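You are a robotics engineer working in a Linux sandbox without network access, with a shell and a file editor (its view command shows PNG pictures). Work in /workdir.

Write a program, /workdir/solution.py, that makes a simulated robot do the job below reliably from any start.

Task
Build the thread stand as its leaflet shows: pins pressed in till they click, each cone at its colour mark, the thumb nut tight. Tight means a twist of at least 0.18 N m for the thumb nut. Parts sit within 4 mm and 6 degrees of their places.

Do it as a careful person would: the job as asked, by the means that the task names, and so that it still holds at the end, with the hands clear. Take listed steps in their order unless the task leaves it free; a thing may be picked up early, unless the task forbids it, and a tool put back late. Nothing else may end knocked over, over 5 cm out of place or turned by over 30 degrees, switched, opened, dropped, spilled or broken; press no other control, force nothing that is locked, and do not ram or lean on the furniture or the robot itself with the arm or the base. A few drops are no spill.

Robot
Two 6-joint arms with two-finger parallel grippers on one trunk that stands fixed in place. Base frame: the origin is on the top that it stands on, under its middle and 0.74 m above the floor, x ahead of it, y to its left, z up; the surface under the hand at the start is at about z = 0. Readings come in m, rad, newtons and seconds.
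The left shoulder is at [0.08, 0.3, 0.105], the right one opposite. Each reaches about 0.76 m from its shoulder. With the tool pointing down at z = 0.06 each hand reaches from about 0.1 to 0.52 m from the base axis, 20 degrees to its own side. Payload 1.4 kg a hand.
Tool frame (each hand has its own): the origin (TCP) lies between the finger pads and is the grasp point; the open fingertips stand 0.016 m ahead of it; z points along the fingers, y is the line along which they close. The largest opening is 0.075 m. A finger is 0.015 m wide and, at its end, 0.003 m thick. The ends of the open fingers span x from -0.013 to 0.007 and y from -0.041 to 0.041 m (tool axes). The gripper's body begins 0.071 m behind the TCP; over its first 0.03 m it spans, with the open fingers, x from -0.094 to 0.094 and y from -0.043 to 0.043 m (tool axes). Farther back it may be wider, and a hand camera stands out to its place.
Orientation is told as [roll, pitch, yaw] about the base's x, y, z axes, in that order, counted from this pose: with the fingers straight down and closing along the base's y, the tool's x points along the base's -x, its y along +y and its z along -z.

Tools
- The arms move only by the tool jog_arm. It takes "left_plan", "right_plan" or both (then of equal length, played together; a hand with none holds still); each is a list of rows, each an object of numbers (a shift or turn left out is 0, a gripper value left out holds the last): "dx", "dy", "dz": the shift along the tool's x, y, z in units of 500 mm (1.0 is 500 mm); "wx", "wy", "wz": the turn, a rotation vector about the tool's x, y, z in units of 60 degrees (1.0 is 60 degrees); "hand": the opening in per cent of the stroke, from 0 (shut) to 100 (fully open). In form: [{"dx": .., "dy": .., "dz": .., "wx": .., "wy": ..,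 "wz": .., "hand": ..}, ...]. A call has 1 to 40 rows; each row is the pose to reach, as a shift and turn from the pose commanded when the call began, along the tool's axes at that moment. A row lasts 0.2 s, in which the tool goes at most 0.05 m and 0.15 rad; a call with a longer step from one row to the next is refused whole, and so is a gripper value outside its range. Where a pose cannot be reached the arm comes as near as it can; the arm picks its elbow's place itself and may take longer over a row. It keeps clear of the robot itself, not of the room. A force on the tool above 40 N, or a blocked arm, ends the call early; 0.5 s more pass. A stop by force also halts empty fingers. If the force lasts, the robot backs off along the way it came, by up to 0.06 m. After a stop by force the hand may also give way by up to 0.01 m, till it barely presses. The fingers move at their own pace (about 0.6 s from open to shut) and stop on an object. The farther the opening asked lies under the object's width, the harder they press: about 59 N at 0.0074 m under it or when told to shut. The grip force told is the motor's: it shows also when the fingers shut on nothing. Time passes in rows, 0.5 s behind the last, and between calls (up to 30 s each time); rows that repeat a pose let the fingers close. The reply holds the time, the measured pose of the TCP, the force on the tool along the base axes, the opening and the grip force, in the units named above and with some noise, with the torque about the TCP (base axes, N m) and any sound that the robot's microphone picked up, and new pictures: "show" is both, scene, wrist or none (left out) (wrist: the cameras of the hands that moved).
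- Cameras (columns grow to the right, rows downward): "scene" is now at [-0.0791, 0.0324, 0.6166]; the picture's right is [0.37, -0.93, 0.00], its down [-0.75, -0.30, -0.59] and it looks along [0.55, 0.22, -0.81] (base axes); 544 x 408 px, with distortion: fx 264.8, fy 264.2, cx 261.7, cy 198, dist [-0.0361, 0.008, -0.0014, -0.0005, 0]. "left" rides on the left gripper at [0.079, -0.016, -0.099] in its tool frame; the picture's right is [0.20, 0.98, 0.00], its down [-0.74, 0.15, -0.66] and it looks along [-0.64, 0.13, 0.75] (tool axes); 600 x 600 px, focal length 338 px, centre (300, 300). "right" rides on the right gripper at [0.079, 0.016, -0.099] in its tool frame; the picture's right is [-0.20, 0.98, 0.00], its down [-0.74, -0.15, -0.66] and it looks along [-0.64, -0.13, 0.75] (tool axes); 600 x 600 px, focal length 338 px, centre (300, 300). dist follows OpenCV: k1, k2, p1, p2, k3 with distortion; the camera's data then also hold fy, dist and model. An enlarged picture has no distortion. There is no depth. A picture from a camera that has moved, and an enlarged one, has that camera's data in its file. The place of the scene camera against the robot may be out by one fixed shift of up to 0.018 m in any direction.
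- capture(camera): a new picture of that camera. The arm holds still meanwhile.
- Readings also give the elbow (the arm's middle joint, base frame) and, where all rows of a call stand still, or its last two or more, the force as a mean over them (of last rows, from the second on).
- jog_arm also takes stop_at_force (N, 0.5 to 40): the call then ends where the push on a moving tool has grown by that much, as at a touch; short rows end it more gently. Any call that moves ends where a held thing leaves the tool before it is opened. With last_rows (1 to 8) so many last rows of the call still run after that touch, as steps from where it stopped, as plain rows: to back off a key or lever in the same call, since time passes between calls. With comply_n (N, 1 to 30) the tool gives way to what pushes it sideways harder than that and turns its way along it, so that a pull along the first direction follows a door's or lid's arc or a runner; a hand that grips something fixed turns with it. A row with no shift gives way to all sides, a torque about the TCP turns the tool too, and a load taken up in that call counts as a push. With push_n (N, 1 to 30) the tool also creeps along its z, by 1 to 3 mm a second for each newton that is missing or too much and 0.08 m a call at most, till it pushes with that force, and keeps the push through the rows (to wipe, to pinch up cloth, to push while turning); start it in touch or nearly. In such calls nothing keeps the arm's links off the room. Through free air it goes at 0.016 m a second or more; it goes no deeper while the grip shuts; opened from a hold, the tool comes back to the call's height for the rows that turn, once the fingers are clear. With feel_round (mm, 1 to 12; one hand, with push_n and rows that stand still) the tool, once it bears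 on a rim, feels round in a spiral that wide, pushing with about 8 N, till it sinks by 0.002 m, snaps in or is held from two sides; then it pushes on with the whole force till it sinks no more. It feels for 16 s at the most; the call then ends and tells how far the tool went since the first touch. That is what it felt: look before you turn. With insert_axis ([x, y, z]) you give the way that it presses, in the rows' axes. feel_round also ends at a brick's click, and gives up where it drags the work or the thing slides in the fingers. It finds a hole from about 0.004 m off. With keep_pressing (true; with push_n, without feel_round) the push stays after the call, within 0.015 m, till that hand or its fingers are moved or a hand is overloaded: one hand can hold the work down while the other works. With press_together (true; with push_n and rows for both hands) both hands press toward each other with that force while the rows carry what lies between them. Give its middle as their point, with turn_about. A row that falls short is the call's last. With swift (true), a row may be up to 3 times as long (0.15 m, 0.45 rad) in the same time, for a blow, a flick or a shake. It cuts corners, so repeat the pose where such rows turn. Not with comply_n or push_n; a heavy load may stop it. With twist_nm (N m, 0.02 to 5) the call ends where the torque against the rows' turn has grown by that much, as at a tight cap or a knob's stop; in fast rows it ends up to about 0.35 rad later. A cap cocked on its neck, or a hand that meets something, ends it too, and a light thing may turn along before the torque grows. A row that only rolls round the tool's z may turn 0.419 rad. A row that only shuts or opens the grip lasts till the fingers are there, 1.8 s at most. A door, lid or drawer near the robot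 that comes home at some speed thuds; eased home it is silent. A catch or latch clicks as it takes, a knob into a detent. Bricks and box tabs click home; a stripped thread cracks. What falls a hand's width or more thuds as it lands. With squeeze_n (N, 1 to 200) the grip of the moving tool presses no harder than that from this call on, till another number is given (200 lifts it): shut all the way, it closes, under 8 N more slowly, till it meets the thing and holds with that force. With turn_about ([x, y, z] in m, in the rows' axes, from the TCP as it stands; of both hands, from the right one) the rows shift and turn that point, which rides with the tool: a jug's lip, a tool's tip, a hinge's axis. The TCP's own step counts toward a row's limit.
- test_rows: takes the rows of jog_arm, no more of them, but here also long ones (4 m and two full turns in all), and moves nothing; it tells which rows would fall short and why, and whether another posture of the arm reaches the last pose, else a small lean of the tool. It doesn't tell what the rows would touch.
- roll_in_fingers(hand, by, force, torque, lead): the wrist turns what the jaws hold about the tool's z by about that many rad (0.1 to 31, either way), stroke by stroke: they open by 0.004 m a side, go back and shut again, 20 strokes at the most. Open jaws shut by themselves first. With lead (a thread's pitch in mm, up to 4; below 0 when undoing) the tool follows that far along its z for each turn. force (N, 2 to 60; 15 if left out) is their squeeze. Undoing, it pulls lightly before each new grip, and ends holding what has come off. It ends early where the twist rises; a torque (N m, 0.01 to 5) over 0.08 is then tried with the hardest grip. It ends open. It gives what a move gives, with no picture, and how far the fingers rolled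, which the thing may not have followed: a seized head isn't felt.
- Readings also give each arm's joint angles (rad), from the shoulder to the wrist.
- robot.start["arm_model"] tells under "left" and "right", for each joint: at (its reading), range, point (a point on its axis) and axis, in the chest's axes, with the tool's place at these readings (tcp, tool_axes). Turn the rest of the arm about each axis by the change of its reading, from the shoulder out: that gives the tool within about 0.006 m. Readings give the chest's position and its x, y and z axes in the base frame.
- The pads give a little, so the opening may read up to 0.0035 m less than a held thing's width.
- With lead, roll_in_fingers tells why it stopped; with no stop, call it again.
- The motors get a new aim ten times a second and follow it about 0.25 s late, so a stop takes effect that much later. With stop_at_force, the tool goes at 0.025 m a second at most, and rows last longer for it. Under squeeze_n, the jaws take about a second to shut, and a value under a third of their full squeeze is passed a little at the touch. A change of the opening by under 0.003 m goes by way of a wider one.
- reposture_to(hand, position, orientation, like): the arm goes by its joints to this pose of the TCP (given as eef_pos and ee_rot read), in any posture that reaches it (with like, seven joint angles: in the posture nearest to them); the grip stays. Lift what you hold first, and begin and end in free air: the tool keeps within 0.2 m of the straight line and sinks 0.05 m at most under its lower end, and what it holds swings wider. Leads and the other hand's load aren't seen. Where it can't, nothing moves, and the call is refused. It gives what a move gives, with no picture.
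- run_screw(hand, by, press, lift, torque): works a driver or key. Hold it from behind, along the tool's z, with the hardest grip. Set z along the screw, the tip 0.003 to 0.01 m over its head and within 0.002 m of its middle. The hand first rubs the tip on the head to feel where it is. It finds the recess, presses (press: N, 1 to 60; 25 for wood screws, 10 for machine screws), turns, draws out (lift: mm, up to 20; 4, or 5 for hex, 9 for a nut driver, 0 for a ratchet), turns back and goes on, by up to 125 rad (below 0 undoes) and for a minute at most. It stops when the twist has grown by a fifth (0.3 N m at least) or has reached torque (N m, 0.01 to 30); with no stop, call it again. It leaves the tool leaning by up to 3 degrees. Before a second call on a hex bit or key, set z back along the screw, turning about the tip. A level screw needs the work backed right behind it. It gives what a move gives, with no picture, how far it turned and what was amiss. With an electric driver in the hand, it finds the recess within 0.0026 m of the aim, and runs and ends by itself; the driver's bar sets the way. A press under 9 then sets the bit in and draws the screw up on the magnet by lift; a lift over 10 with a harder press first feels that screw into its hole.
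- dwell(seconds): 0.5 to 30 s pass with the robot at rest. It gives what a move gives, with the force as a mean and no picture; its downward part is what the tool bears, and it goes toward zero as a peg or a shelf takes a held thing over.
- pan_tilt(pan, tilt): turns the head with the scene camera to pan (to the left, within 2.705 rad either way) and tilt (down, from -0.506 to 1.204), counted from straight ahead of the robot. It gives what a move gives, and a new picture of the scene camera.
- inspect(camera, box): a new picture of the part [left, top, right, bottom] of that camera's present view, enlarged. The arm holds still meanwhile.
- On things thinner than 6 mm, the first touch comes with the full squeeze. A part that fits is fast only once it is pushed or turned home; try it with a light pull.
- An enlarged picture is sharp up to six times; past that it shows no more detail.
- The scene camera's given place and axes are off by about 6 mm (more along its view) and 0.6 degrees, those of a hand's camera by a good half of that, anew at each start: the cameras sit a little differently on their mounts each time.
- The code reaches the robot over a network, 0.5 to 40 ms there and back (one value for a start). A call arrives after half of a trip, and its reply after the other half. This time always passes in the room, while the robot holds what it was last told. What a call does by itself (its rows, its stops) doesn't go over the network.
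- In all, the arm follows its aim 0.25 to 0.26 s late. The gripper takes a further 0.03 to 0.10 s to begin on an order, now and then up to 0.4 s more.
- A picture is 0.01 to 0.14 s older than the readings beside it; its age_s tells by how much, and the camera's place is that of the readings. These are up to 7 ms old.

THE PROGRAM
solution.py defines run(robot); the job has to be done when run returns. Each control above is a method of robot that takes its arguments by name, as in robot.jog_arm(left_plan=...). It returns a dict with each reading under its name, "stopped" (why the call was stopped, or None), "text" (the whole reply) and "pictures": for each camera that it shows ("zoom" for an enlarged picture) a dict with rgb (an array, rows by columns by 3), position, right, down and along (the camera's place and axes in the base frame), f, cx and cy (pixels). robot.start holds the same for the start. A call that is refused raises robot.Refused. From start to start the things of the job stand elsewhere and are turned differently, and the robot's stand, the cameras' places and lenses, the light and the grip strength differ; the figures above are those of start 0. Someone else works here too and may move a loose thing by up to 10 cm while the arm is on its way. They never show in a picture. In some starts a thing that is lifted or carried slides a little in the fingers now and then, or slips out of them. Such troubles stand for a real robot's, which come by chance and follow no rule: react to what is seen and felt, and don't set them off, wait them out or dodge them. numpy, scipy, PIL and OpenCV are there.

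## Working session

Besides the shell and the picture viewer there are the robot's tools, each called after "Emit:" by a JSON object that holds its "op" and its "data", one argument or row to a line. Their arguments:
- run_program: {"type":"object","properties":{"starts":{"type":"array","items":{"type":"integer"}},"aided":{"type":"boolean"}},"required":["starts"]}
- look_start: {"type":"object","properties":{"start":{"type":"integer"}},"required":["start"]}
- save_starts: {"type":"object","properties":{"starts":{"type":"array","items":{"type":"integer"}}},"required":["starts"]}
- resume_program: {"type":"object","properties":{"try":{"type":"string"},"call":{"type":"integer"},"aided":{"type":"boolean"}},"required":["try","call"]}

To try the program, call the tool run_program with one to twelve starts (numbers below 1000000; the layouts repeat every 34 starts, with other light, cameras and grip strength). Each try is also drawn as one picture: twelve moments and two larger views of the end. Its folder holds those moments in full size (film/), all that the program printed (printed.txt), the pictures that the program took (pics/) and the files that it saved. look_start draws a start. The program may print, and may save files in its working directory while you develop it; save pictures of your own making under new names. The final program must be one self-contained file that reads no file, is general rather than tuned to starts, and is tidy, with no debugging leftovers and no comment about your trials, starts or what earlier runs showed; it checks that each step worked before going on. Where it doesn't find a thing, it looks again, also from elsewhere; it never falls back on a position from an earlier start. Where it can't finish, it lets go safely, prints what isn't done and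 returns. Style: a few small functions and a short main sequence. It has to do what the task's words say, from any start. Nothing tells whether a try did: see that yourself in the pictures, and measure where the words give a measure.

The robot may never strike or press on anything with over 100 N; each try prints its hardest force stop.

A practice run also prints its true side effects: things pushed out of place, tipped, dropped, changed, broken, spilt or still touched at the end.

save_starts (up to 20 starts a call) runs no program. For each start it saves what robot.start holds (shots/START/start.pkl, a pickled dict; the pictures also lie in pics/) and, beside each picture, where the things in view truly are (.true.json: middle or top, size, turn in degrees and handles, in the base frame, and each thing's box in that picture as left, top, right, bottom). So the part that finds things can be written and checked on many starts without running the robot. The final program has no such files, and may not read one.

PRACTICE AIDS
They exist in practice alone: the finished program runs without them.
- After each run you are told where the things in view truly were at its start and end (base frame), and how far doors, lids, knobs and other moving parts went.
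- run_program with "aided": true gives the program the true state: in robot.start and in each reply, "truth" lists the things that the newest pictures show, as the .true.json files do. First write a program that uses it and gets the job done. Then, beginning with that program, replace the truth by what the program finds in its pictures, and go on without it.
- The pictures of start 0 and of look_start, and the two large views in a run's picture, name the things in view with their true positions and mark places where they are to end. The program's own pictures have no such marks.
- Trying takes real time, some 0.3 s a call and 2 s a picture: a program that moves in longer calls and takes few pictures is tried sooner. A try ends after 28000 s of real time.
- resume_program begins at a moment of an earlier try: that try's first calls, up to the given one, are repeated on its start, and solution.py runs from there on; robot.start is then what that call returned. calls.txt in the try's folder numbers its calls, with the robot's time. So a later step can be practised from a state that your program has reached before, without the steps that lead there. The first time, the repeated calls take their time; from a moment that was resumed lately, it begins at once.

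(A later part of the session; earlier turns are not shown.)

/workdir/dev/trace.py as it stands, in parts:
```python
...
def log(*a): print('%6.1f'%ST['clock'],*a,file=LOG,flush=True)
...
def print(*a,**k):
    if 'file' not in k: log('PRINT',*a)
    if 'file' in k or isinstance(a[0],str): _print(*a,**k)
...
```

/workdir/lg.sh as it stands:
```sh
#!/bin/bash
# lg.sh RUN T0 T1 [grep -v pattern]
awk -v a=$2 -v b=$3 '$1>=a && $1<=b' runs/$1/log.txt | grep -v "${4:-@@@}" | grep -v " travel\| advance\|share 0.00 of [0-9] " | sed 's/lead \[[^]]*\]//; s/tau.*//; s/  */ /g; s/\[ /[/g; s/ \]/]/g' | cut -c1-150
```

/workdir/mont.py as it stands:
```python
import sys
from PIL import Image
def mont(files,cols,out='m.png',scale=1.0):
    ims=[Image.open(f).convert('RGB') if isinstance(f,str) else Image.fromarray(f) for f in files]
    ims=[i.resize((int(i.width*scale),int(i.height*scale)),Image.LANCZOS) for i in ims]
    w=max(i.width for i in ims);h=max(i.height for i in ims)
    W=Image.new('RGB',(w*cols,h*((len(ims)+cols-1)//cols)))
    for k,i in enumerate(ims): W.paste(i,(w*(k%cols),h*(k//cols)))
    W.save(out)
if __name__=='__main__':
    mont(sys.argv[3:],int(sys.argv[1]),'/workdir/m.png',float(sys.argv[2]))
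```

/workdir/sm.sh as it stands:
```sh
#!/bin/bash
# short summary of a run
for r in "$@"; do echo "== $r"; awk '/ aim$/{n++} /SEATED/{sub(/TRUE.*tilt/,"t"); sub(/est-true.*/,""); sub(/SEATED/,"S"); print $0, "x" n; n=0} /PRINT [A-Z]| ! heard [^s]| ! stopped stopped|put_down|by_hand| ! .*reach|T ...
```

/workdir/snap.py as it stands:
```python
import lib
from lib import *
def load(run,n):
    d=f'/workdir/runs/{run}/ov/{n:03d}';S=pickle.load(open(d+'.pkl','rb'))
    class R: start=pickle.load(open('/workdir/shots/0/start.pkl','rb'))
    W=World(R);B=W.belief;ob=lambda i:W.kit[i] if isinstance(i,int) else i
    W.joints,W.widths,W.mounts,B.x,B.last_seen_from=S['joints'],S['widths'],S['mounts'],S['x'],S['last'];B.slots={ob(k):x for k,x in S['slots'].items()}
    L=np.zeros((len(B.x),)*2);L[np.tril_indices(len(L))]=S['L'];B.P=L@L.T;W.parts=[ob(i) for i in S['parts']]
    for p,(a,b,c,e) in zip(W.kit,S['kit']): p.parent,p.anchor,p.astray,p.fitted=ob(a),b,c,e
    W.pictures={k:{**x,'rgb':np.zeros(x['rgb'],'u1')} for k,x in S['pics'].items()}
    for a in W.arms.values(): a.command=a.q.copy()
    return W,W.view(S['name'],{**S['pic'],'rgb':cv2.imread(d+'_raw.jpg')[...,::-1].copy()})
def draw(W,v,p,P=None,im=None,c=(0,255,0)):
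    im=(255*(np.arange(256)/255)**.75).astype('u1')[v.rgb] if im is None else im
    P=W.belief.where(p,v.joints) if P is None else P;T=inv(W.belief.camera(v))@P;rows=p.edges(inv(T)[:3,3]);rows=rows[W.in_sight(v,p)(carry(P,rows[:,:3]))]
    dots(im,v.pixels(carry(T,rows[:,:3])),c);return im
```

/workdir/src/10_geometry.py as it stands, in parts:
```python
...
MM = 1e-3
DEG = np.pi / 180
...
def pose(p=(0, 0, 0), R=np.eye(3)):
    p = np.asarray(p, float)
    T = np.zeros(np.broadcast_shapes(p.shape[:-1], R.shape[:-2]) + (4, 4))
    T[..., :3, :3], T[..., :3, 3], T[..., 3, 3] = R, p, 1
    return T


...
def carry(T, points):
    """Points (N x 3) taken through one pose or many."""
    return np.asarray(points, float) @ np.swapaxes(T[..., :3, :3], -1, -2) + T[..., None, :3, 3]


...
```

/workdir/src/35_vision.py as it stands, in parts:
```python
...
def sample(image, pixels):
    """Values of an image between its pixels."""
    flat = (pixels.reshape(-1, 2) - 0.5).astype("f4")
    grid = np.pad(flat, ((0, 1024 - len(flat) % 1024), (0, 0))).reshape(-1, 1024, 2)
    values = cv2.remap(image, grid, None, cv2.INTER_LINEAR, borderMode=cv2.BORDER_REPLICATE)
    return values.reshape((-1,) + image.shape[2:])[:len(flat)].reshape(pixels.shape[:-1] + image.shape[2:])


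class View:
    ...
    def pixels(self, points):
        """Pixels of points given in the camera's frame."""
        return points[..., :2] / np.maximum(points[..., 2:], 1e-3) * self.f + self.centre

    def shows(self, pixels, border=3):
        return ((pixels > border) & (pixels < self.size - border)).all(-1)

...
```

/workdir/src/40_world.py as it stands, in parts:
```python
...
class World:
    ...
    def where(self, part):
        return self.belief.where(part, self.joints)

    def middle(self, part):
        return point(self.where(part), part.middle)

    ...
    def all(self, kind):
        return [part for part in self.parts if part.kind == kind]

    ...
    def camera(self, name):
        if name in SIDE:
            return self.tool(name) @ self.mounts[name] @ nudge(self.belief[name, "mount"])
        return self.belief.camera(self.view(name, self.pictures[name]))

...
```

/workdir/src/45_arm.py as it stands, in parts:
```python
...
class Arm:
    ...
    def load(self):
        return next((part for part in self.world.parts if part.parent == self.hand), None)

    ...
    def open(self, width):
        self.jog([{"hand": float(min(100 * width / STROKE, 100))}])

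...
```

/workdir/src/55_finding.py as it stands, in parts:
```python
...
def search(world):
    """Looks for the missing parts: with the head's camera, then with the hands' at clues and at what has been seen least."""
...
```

View /workdir/m.png

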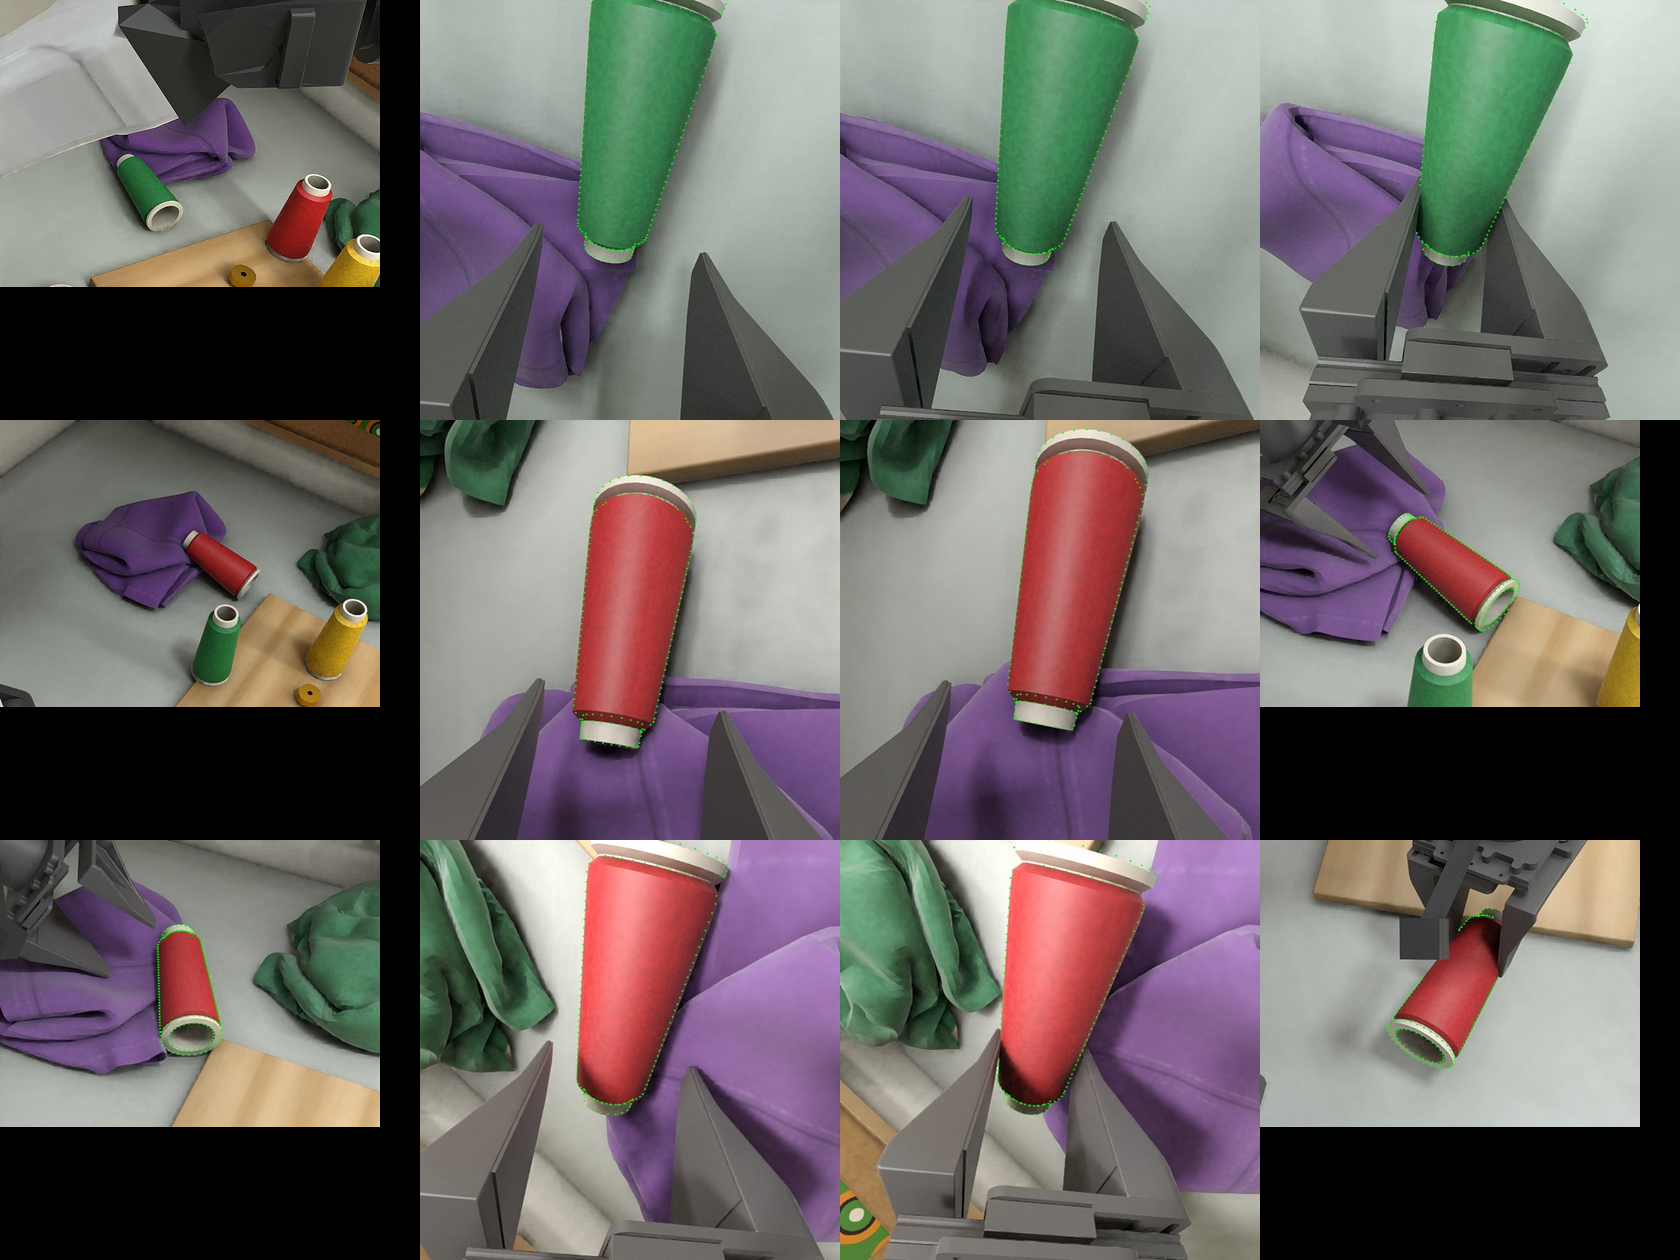

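```bash
cd /workdir && cat > slid.py <<'E'
import re,sys,glob,numpy as np
for f in sorted(sum((glob.glob(f'runs/{a}_*/log.txt') for a in sys.argv[1:]),[])):
    held=None;out=[]
    for l in open(f):
        w=l.split()
        if len(w)>2 and w[1]=='grasp': held=' '.join(w[3:]);k=0
        if len(w)>1 and w[1] in('let_go','get_clear','take'): held=None if w[1]!='take' else None
        m=re.search(r'see#(\d+) (\w+) (.*) share ([\d.]+) of \d+ d \[(.*)\]',l)
        if m and m[3]==held:
            d=np.array(m[5].split(),float);k+=1
            if m[2]!='scene' and (np.linalg.norm(d[:3])>3.5+2*(k==1) or abs(d[3:5]).max()>5): out.append(f'{w[0]}:{held}#{k} {np.linalg.norm(d[:3]):.0f}mm/{abs(d[3:5]).max():.0f}d')
        if 'left the tool; the' in l and '! stopped stopped' in l: out.append(w[0]+':OUT '+str(held))
    if out: print(f[5:-8],'; '.join(out))
E
python3 slid.py 020 023 024 | cut -c1-420
```

```text
020_start13 331.3:pin#14 4mm/3d; 647.5:dish#7 6mm/4d; 695.2:holder#2 4mm/6d
020_start17 236.0:pin#18 6mm/2d
020_start18 443.7:dish#5 4mm/3d
020_start29 229.0:pin#12 6mm/6d; 422.0:pin#10 5mm/1d; 1153.0:green cone#4 5mm/1d
020_start30 916.5:mast#5 5mm/0d
020_start33 360.6:dish#6 6mm/11d; 372.6:dish#10 3mm/9d
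023_start37 215.3:pin#6 4mm/3d; 820.7:blue cone#6 7mm/1d; 990.7:yellow cone#6 5mm/2d
023_start38 236.0:pin#6 6mm/6d; 966.4:mast#8 4mm/1d
023_start44 1099.4:bar#8 4mm/4d
023_start47 167.5:pin#4 4mm/3d; 505.9:dish#2 6mm/1d; 814.8:holder#5 7mm/2d; 1141.7:mast#9 4mm/2d; 1153.5:mast#15 4mm/3d
023_start49 722.0:holder#4 8mm/3d
023_start52 575.5:holder#2 4mm/3d; 670.5:holder#2 4mm/0d; 683.0:holder#4 8mm/1d; 769.7:blue cone#6 6mm/1d; 776.7:blue cone#8 6mm/0d
023_start55 711.2:holder#1 6mm/2d; 727.6:holder#5 13mm/12d; 838.4:OUT yellow cone; 1059.6:OUT blue cone; 1176.3:OUT blue cone; 1177.0:OUT blue cone
023_start56 488.4:dish#3 6mm/0d; 769.3:red cone#5 7mm/1d; 805.2:red cone#4 4mm/4d; 811.2:red cone#6 9mm/0d
023_start57 490.7:dish#8 6mm/1d; 988.9:mast#11 10mm/2d; 994.4:mast#14 5mm/0d; 1008.7:mast#20 4mm/1d; 1098.5:mast#56 4mm/0d; 1119.8:mast#65 4mm/0d; 1184.5:mast#92 4mm/1d; 1190.0:mast#93 4mm/1d; 1220.5:mast#105 4mm/2d
023_start59 878.1:red cone#4 5mm/1d
023_start61 759.7:red cone#1 8mm/8d; 777.5:red cone#4 17mm/2d
024_start39 833.9:yellow cone#6 5mm/1d; 840.1:yellow cone#8 5mm/0d
024_start41 263.1:pin#4 4mm/2d
024_start42 223.4:blue cone#4 4mm/1d; 1186.1:red cone#4 6mm/1d
024_start43 270.6:pin#12 6mm/6d; 435.6:dish#5 6mm/2d; 479.5:dish#2 4mm/0d; 1025.8:red cone#4 4mm/0d
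024_start45 572.1:holder#1 6mm/0d
024_start46 113.1:pin#4 4mm/4d; 457.7:dish#4 6mm/0d
024_start56 498.6:holder#2 5mm/6d; 782.3:red cone#6 9mm/6d
024_start57 695.9:OUT blue cone; 1034.9:red cone#5 6mm/2d; 1166.0:yellow cone#6 6mm/2d
024_start69 706.5:holder#4 4mm/2d; 773.7:holder#16 2mm/10d
```

```bash
cd /workdir && a=runs/024_start57/ov; python3 mont.py 3 0.8 $a/156.jpg $a/157.jpg $a/163_raw.jpg; ./sm.sh 024_start43 024_start59 | grep -v " S " | head -30
```

```text
== 024_start43
 754.8 ! left hand out of reach, approached as far as the arm can row 14 (row 14: the arm would meet the other arm; short by 0.005
 757.7 ! left hand out of reach, approached as far as the arm can row 6 (row 6: the arm would meet the other arm; short by 0.004 m
 773.0 ! left hand out of reach, approached as far as the arm can row 4 (row 4: the arm would meet the other arm; short by 0.004 m
 775.7  holder: the fingers don't get round the holder.
 782.6 ! left hand out of reach, approached as far as the arm can row 12 (row 12: the arm would meet the other arm; short by 0.004
 799.5 ! left hand out of reach, approached as far as the arm can row 9 (row 9: the arm would meet the other arm; short by 0.007 m
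 823.0 ! left hand out of reach, approached as far as the arm can row 8 (row 8: the arm would meet the other arm; short by 0.004 m
 830.0 ! left hand out of reach, approached as far as the arm can row 14 (row 14: the arm would meet the other arm; short by 0.004
 836.7 ! left hand out of reach, approached as far as the arm can row 11 (row 11: the arm would meet the other arm; short by 0.003
 838.9  holder: the fingers don't get round the holder.
 853.5 ! left hand out of reach, approached as far as the arm can row 3 (row 3: the arm would meet the other arm; short by 0.004 m
 863.3 ! left hand out of reach, approached as far as the arm can row 9 (row 9: the arm would meet the other arm; short by 0.004 m
 865.8  holder: the fingers don't get round the holder.
1007.1 put_down left red cone
1239.4 by_hand bar right
1360.7 ! heard thud
1363.5  nut: the nut is not where it was.
1694.0 ! stopped stopped in row 7 (left hand): the torque grew by the amount asked
1700.2 ! stopped stopped in row 4 (left hand): the torque grew by the amount asked
1704.7 TIGHT [('base', -4.0, 0), ('mast', -4.0, 0), (' bar', -2.0, 0)]
1710.6 TIGHT squared 1.6 [('base', -4.0, 0), ('mast', -4.0, 0), (' bar', -2.0, 0)]
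1710.6 PRINT The thread stand is built.
== 024_start59
 660.5 put_down right holder
 778.2  red cone: found no way to bring the red cone.
 781.0  red cone: found no way to bring the red cone.
 783.3  red cone: found no way to bring the red cone.
 811.2 put_down left green cone
 946.9 put_down left red cone
```

View /workdir/m.png

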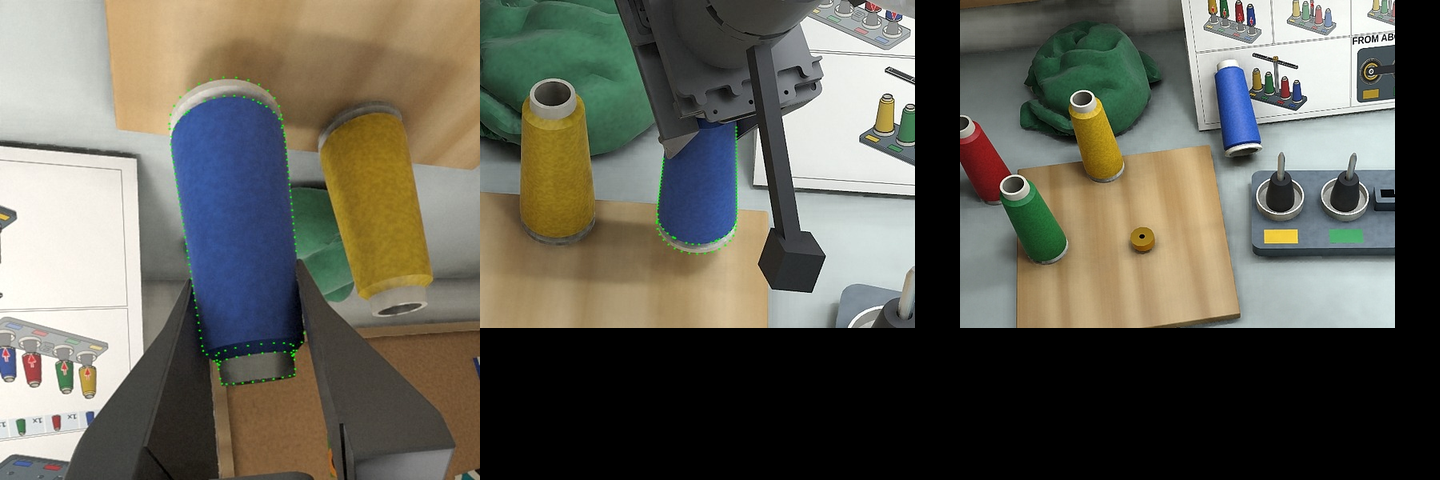

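```bash
cd /workdir && export OMP_NUM_THREADS=1 OPENBLAS_NUM_THREADS=1; cat > a.py <<'E'
from why import *
ims=[]
for s in (57,59,68,69,39,40,41,42,43,45):
    run=f'024_start{s}';W=load(run,100)[0];views=[load(run,n)[1] for n in range(1,11)]
    W.belief.x[W.belief.slots['scene','local']]=0
    R=W.where(W.all('rack')[0]);R=pose(np.round(R[:3,3],2));a=54*DEG
    u,y=np.mgrid[360:-60:-1.5,640:40:-1.5]
    P=carry(R,np.c_[170+np.where(u>0,u*np.cos(a),u).ravel(),y.ravel(),np.maximum(u,0).ravel()*np.sin(a)]*MM)
    im=np.zeros((len(P),3),'u1');off=np.full(len(P),1e9)
    for v in views:
        px=v.pixels(carry(inv(W.belief.camera(v)),P));o=norm(px-v.centre,axis=1);b=v.shows(px)&(o<off);im[b]=sample(v.rgb,px[b]);off[b]=o[b]
    im=im.reshape(u.shape+(3,));im[240,::4]=(255,0,0);im[::4,[27,200,373]]=(255,0,0);ims.append(im);print(s,R[:2,3],W.middle(W.base)[:2],end=';')
mont(ims,4)
E
python3 a.py; grep -il "leaflet" shots/*/*/*.true.json start0/pics/*.json | head -3
```

```text
57 [ 0.37 -0.57] [ 0.35 -0.24];59 [ 0.37 -0.17] [0.32 0.11];68 [ 0.37 -0.07] [0.32 0.2 ];69 [ 0.37 -0.27] [0.32 0.15];39 [ 0.37 -0.07] [0.36 0.25];40 [ 0.32 -0.27] [0.31 0.05];41 [ 0.37 -0.47] [ 0.27 -0.12];42 [ 0.37 -0.57] [ 0.44 -0.26];43 [ 0.37 -0.37] [0.25 0.03];45 [ 0.37 -0.17] [0.25 0.11];
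```

View /workdir/m.png

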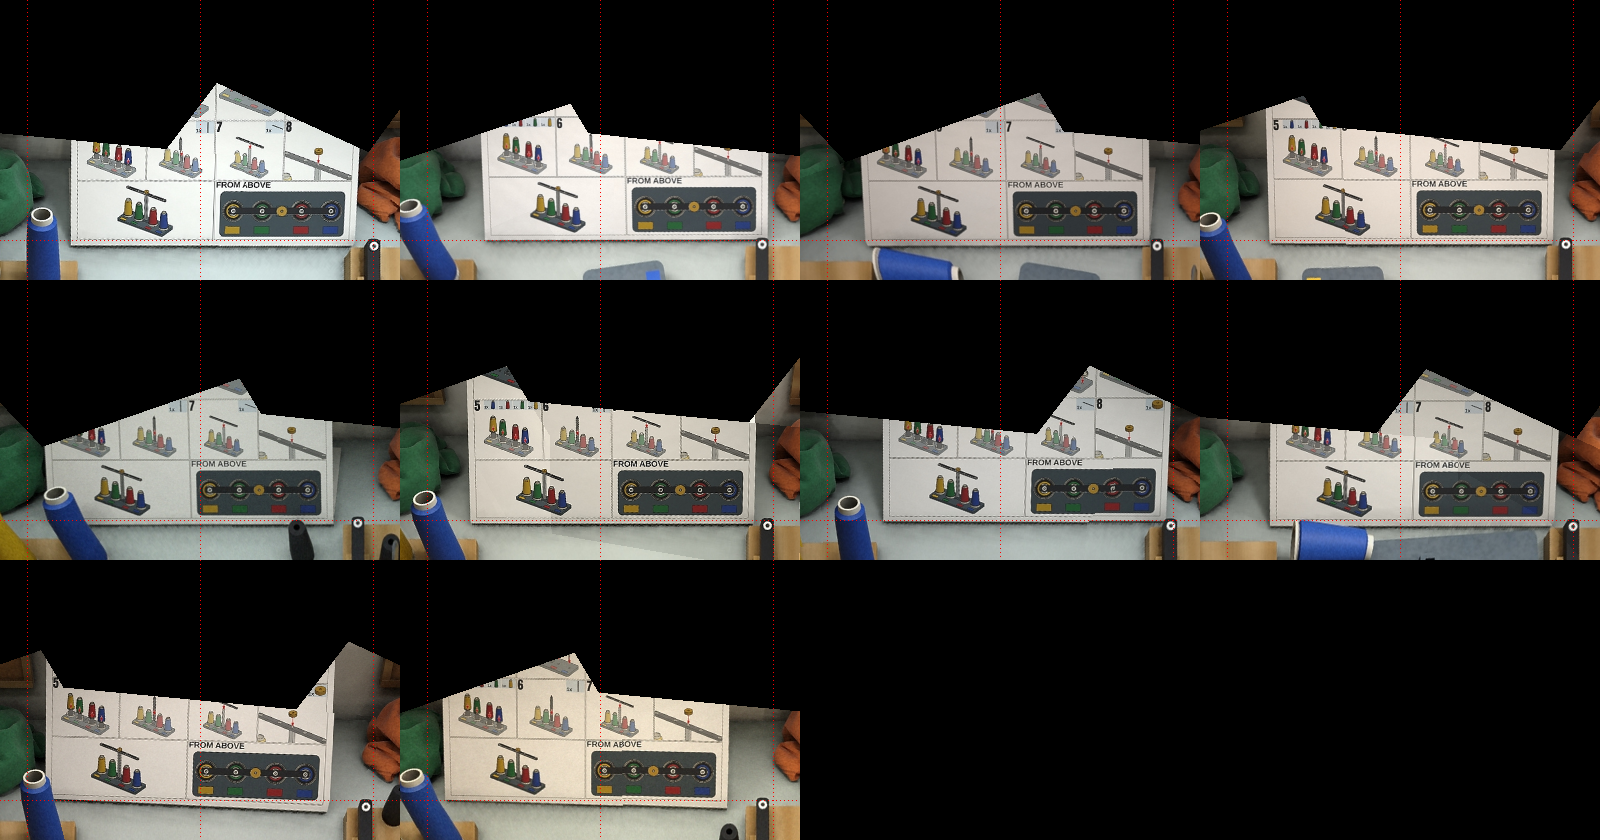

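```bash
cd /workdir && export OMP_NUM_THREADS=1 OPENBLAS_NUM_THREADS=1; ./lg.sh 024_start43 1325 1400 "rack\|board\|base\| bar \|FAIL" | head -40; ./lg.sh 024_start43 750 760 | grep "see#" | head -3; ./lg.sh 024_start43 828 856 | grep "see#.*holder" | cut -c1-40
```

```text
1326.1 slide [7.4 -1. -18.2] miss [0.5 0.3 -0.1] F [-0.2 0.9 4.3] w 52.0
1326.1 grasp left nut
1327.1 shut w 26.8 59.4
1329.4 slide [0. 0. 35.] miss [-1.4 -1.4 2.1] F [-1. -1.8 -5.8] w 26.8
1329.4 see#341 left nut share 0.79 of 83 d [-1.1 0.3 0.7 0.2 0.5 0.]
1329.4 fit nut
1329.4 hover
1334.2 see#342 left mast share 0.78 of 69 d [1.6 -1.3 -0. 0.6 0.9 0.2]
1334.2 see#342 left nut share 0.54 of 83 d [-0.3 -0. 0.1 -0.1 0. 0.]
1334.2 see#343 scene mast share 0.90 of 49 d [0.3 0.1 0.2 -0.1 0.2 0.1]
1334.2 offset [0.7 1.2 32.8] rot [0.5 -0.4 0.8] TRUE [256. 40. 120.] tilt 0 yaw -3.0 est-true [-1.3 1.1 -0.1]
1334.2 enter
1334.2 aim
1340.3 approach miss [-1. -0.2 0.1] 
1340.3 see#344 left mast share 0.40 of 65 d [0. 0. -0. 0. 0. 0.]
1340.3 see#344 left nut share 0.76 of 83 d [-0.1 -0. 0.1 -0.1 -0.2 0.]
1340.3 see#345 scene mast share 0.92 of 25 d [0. -0.1 -0. 0. 0. 0.]
1340.3 offset [0.6 -0.3 14.8] rot [0.1 -0.2 0.1] TRUE [256. 40. 120.] tilt 0 yaw -3.0 est-true [-1.3 1.1 -0.2]
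1346.8 approach miss [-2.5 2.3 -5.6] 
1349.5 push [-0. -0. -3.] miss [-0.5 2. -0.3] F [-1.4 1.3 -0.4] 
1349.5 height 5.1
1349.5 see#346 left mast share 0.89 of 52 d [3. -2.1 0.2 1. 1.2 0.2]
1349.5 see#346 left nut share 0.73 of 83 d [-0.1 -0. 0. -0. -0.1 0.]
1349.5 see#347 scene mast share 0.00 of 13 d [-0. -0. -0. -0. 0. 0.]
1349.5 offset [-2.4 -0.7 3.3] rot [0.2 -0.5 0.2] TRUE [256. 40. 120.] tilt 0 yaw -3.0 est-true [-0.7 0.7 -0.1]
1349.5 lower
1351.3 slide [2.6 0.4 -4.2] miss [0.4 0.6 -4.4] F [-2.1 -0.7 3.2] w 26.8
1354.0 push [-0. -0. -2.] miss [-0.4 2. -1.] F [-0.4 -0.9 2.5] 
1354.0 height 3.5
1356.8 push [-0. -0. -4.] miss [-0.3 1.6 -0.6] F [-1. 1. 1.7] 
1356.8 height 3.1
1356.8 let_go
1360.7 ! heard thud
1360.7 see#348 left mast share 0.75 of 23 d [2.8 -0.2 0.2 -0.1 1.2 0.1]
1360.7 see#348 left nut share 0.25 of 101 d [0. 0. 0. -0. -0. 0.]
1360.7 see#349 scene mast share 1.00 of 16 d [-1. 3.8 -0.1 -1.9 -0.5 0.2]
1360.7 see#349 scene nut share 0.44 of 40 d [0. 0. 0. 0. -0. -0.]
1360.7 watch left nut mast
1363.5 see#350 left mast share 0.87 of 46 d [0.3 -0.1 -0.3 -0. 0.1 -0.1]
1363.5 see#350 left nut share 0.15 of 108 d [0. 0. 0. -0. 0. -0.]
 755.5 see#197 left holder share 0.91 of 98 d [-0.2 -0.5 0.2 0.1 -0.1 0.2]
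 760.0 see#198 left holder share 0.87 of 122 d [3. 0.2 1.2 0. -0.2 0.4]
 830.7 see#218 left holder share 0.92 of
 832.6 see#219 left holder share 0.92 of
 837.5 see#220 left holder share 0.91 of
 841.7 see#221 left holder share 0.93 of
 846.3 see#222 left holder share 0.92 of
 848.0 see#223 left holder share 0.97 of
 852.3 see#224 left holder share 0.97 of
 856.0 see#225 left holder share 0.98 of
```

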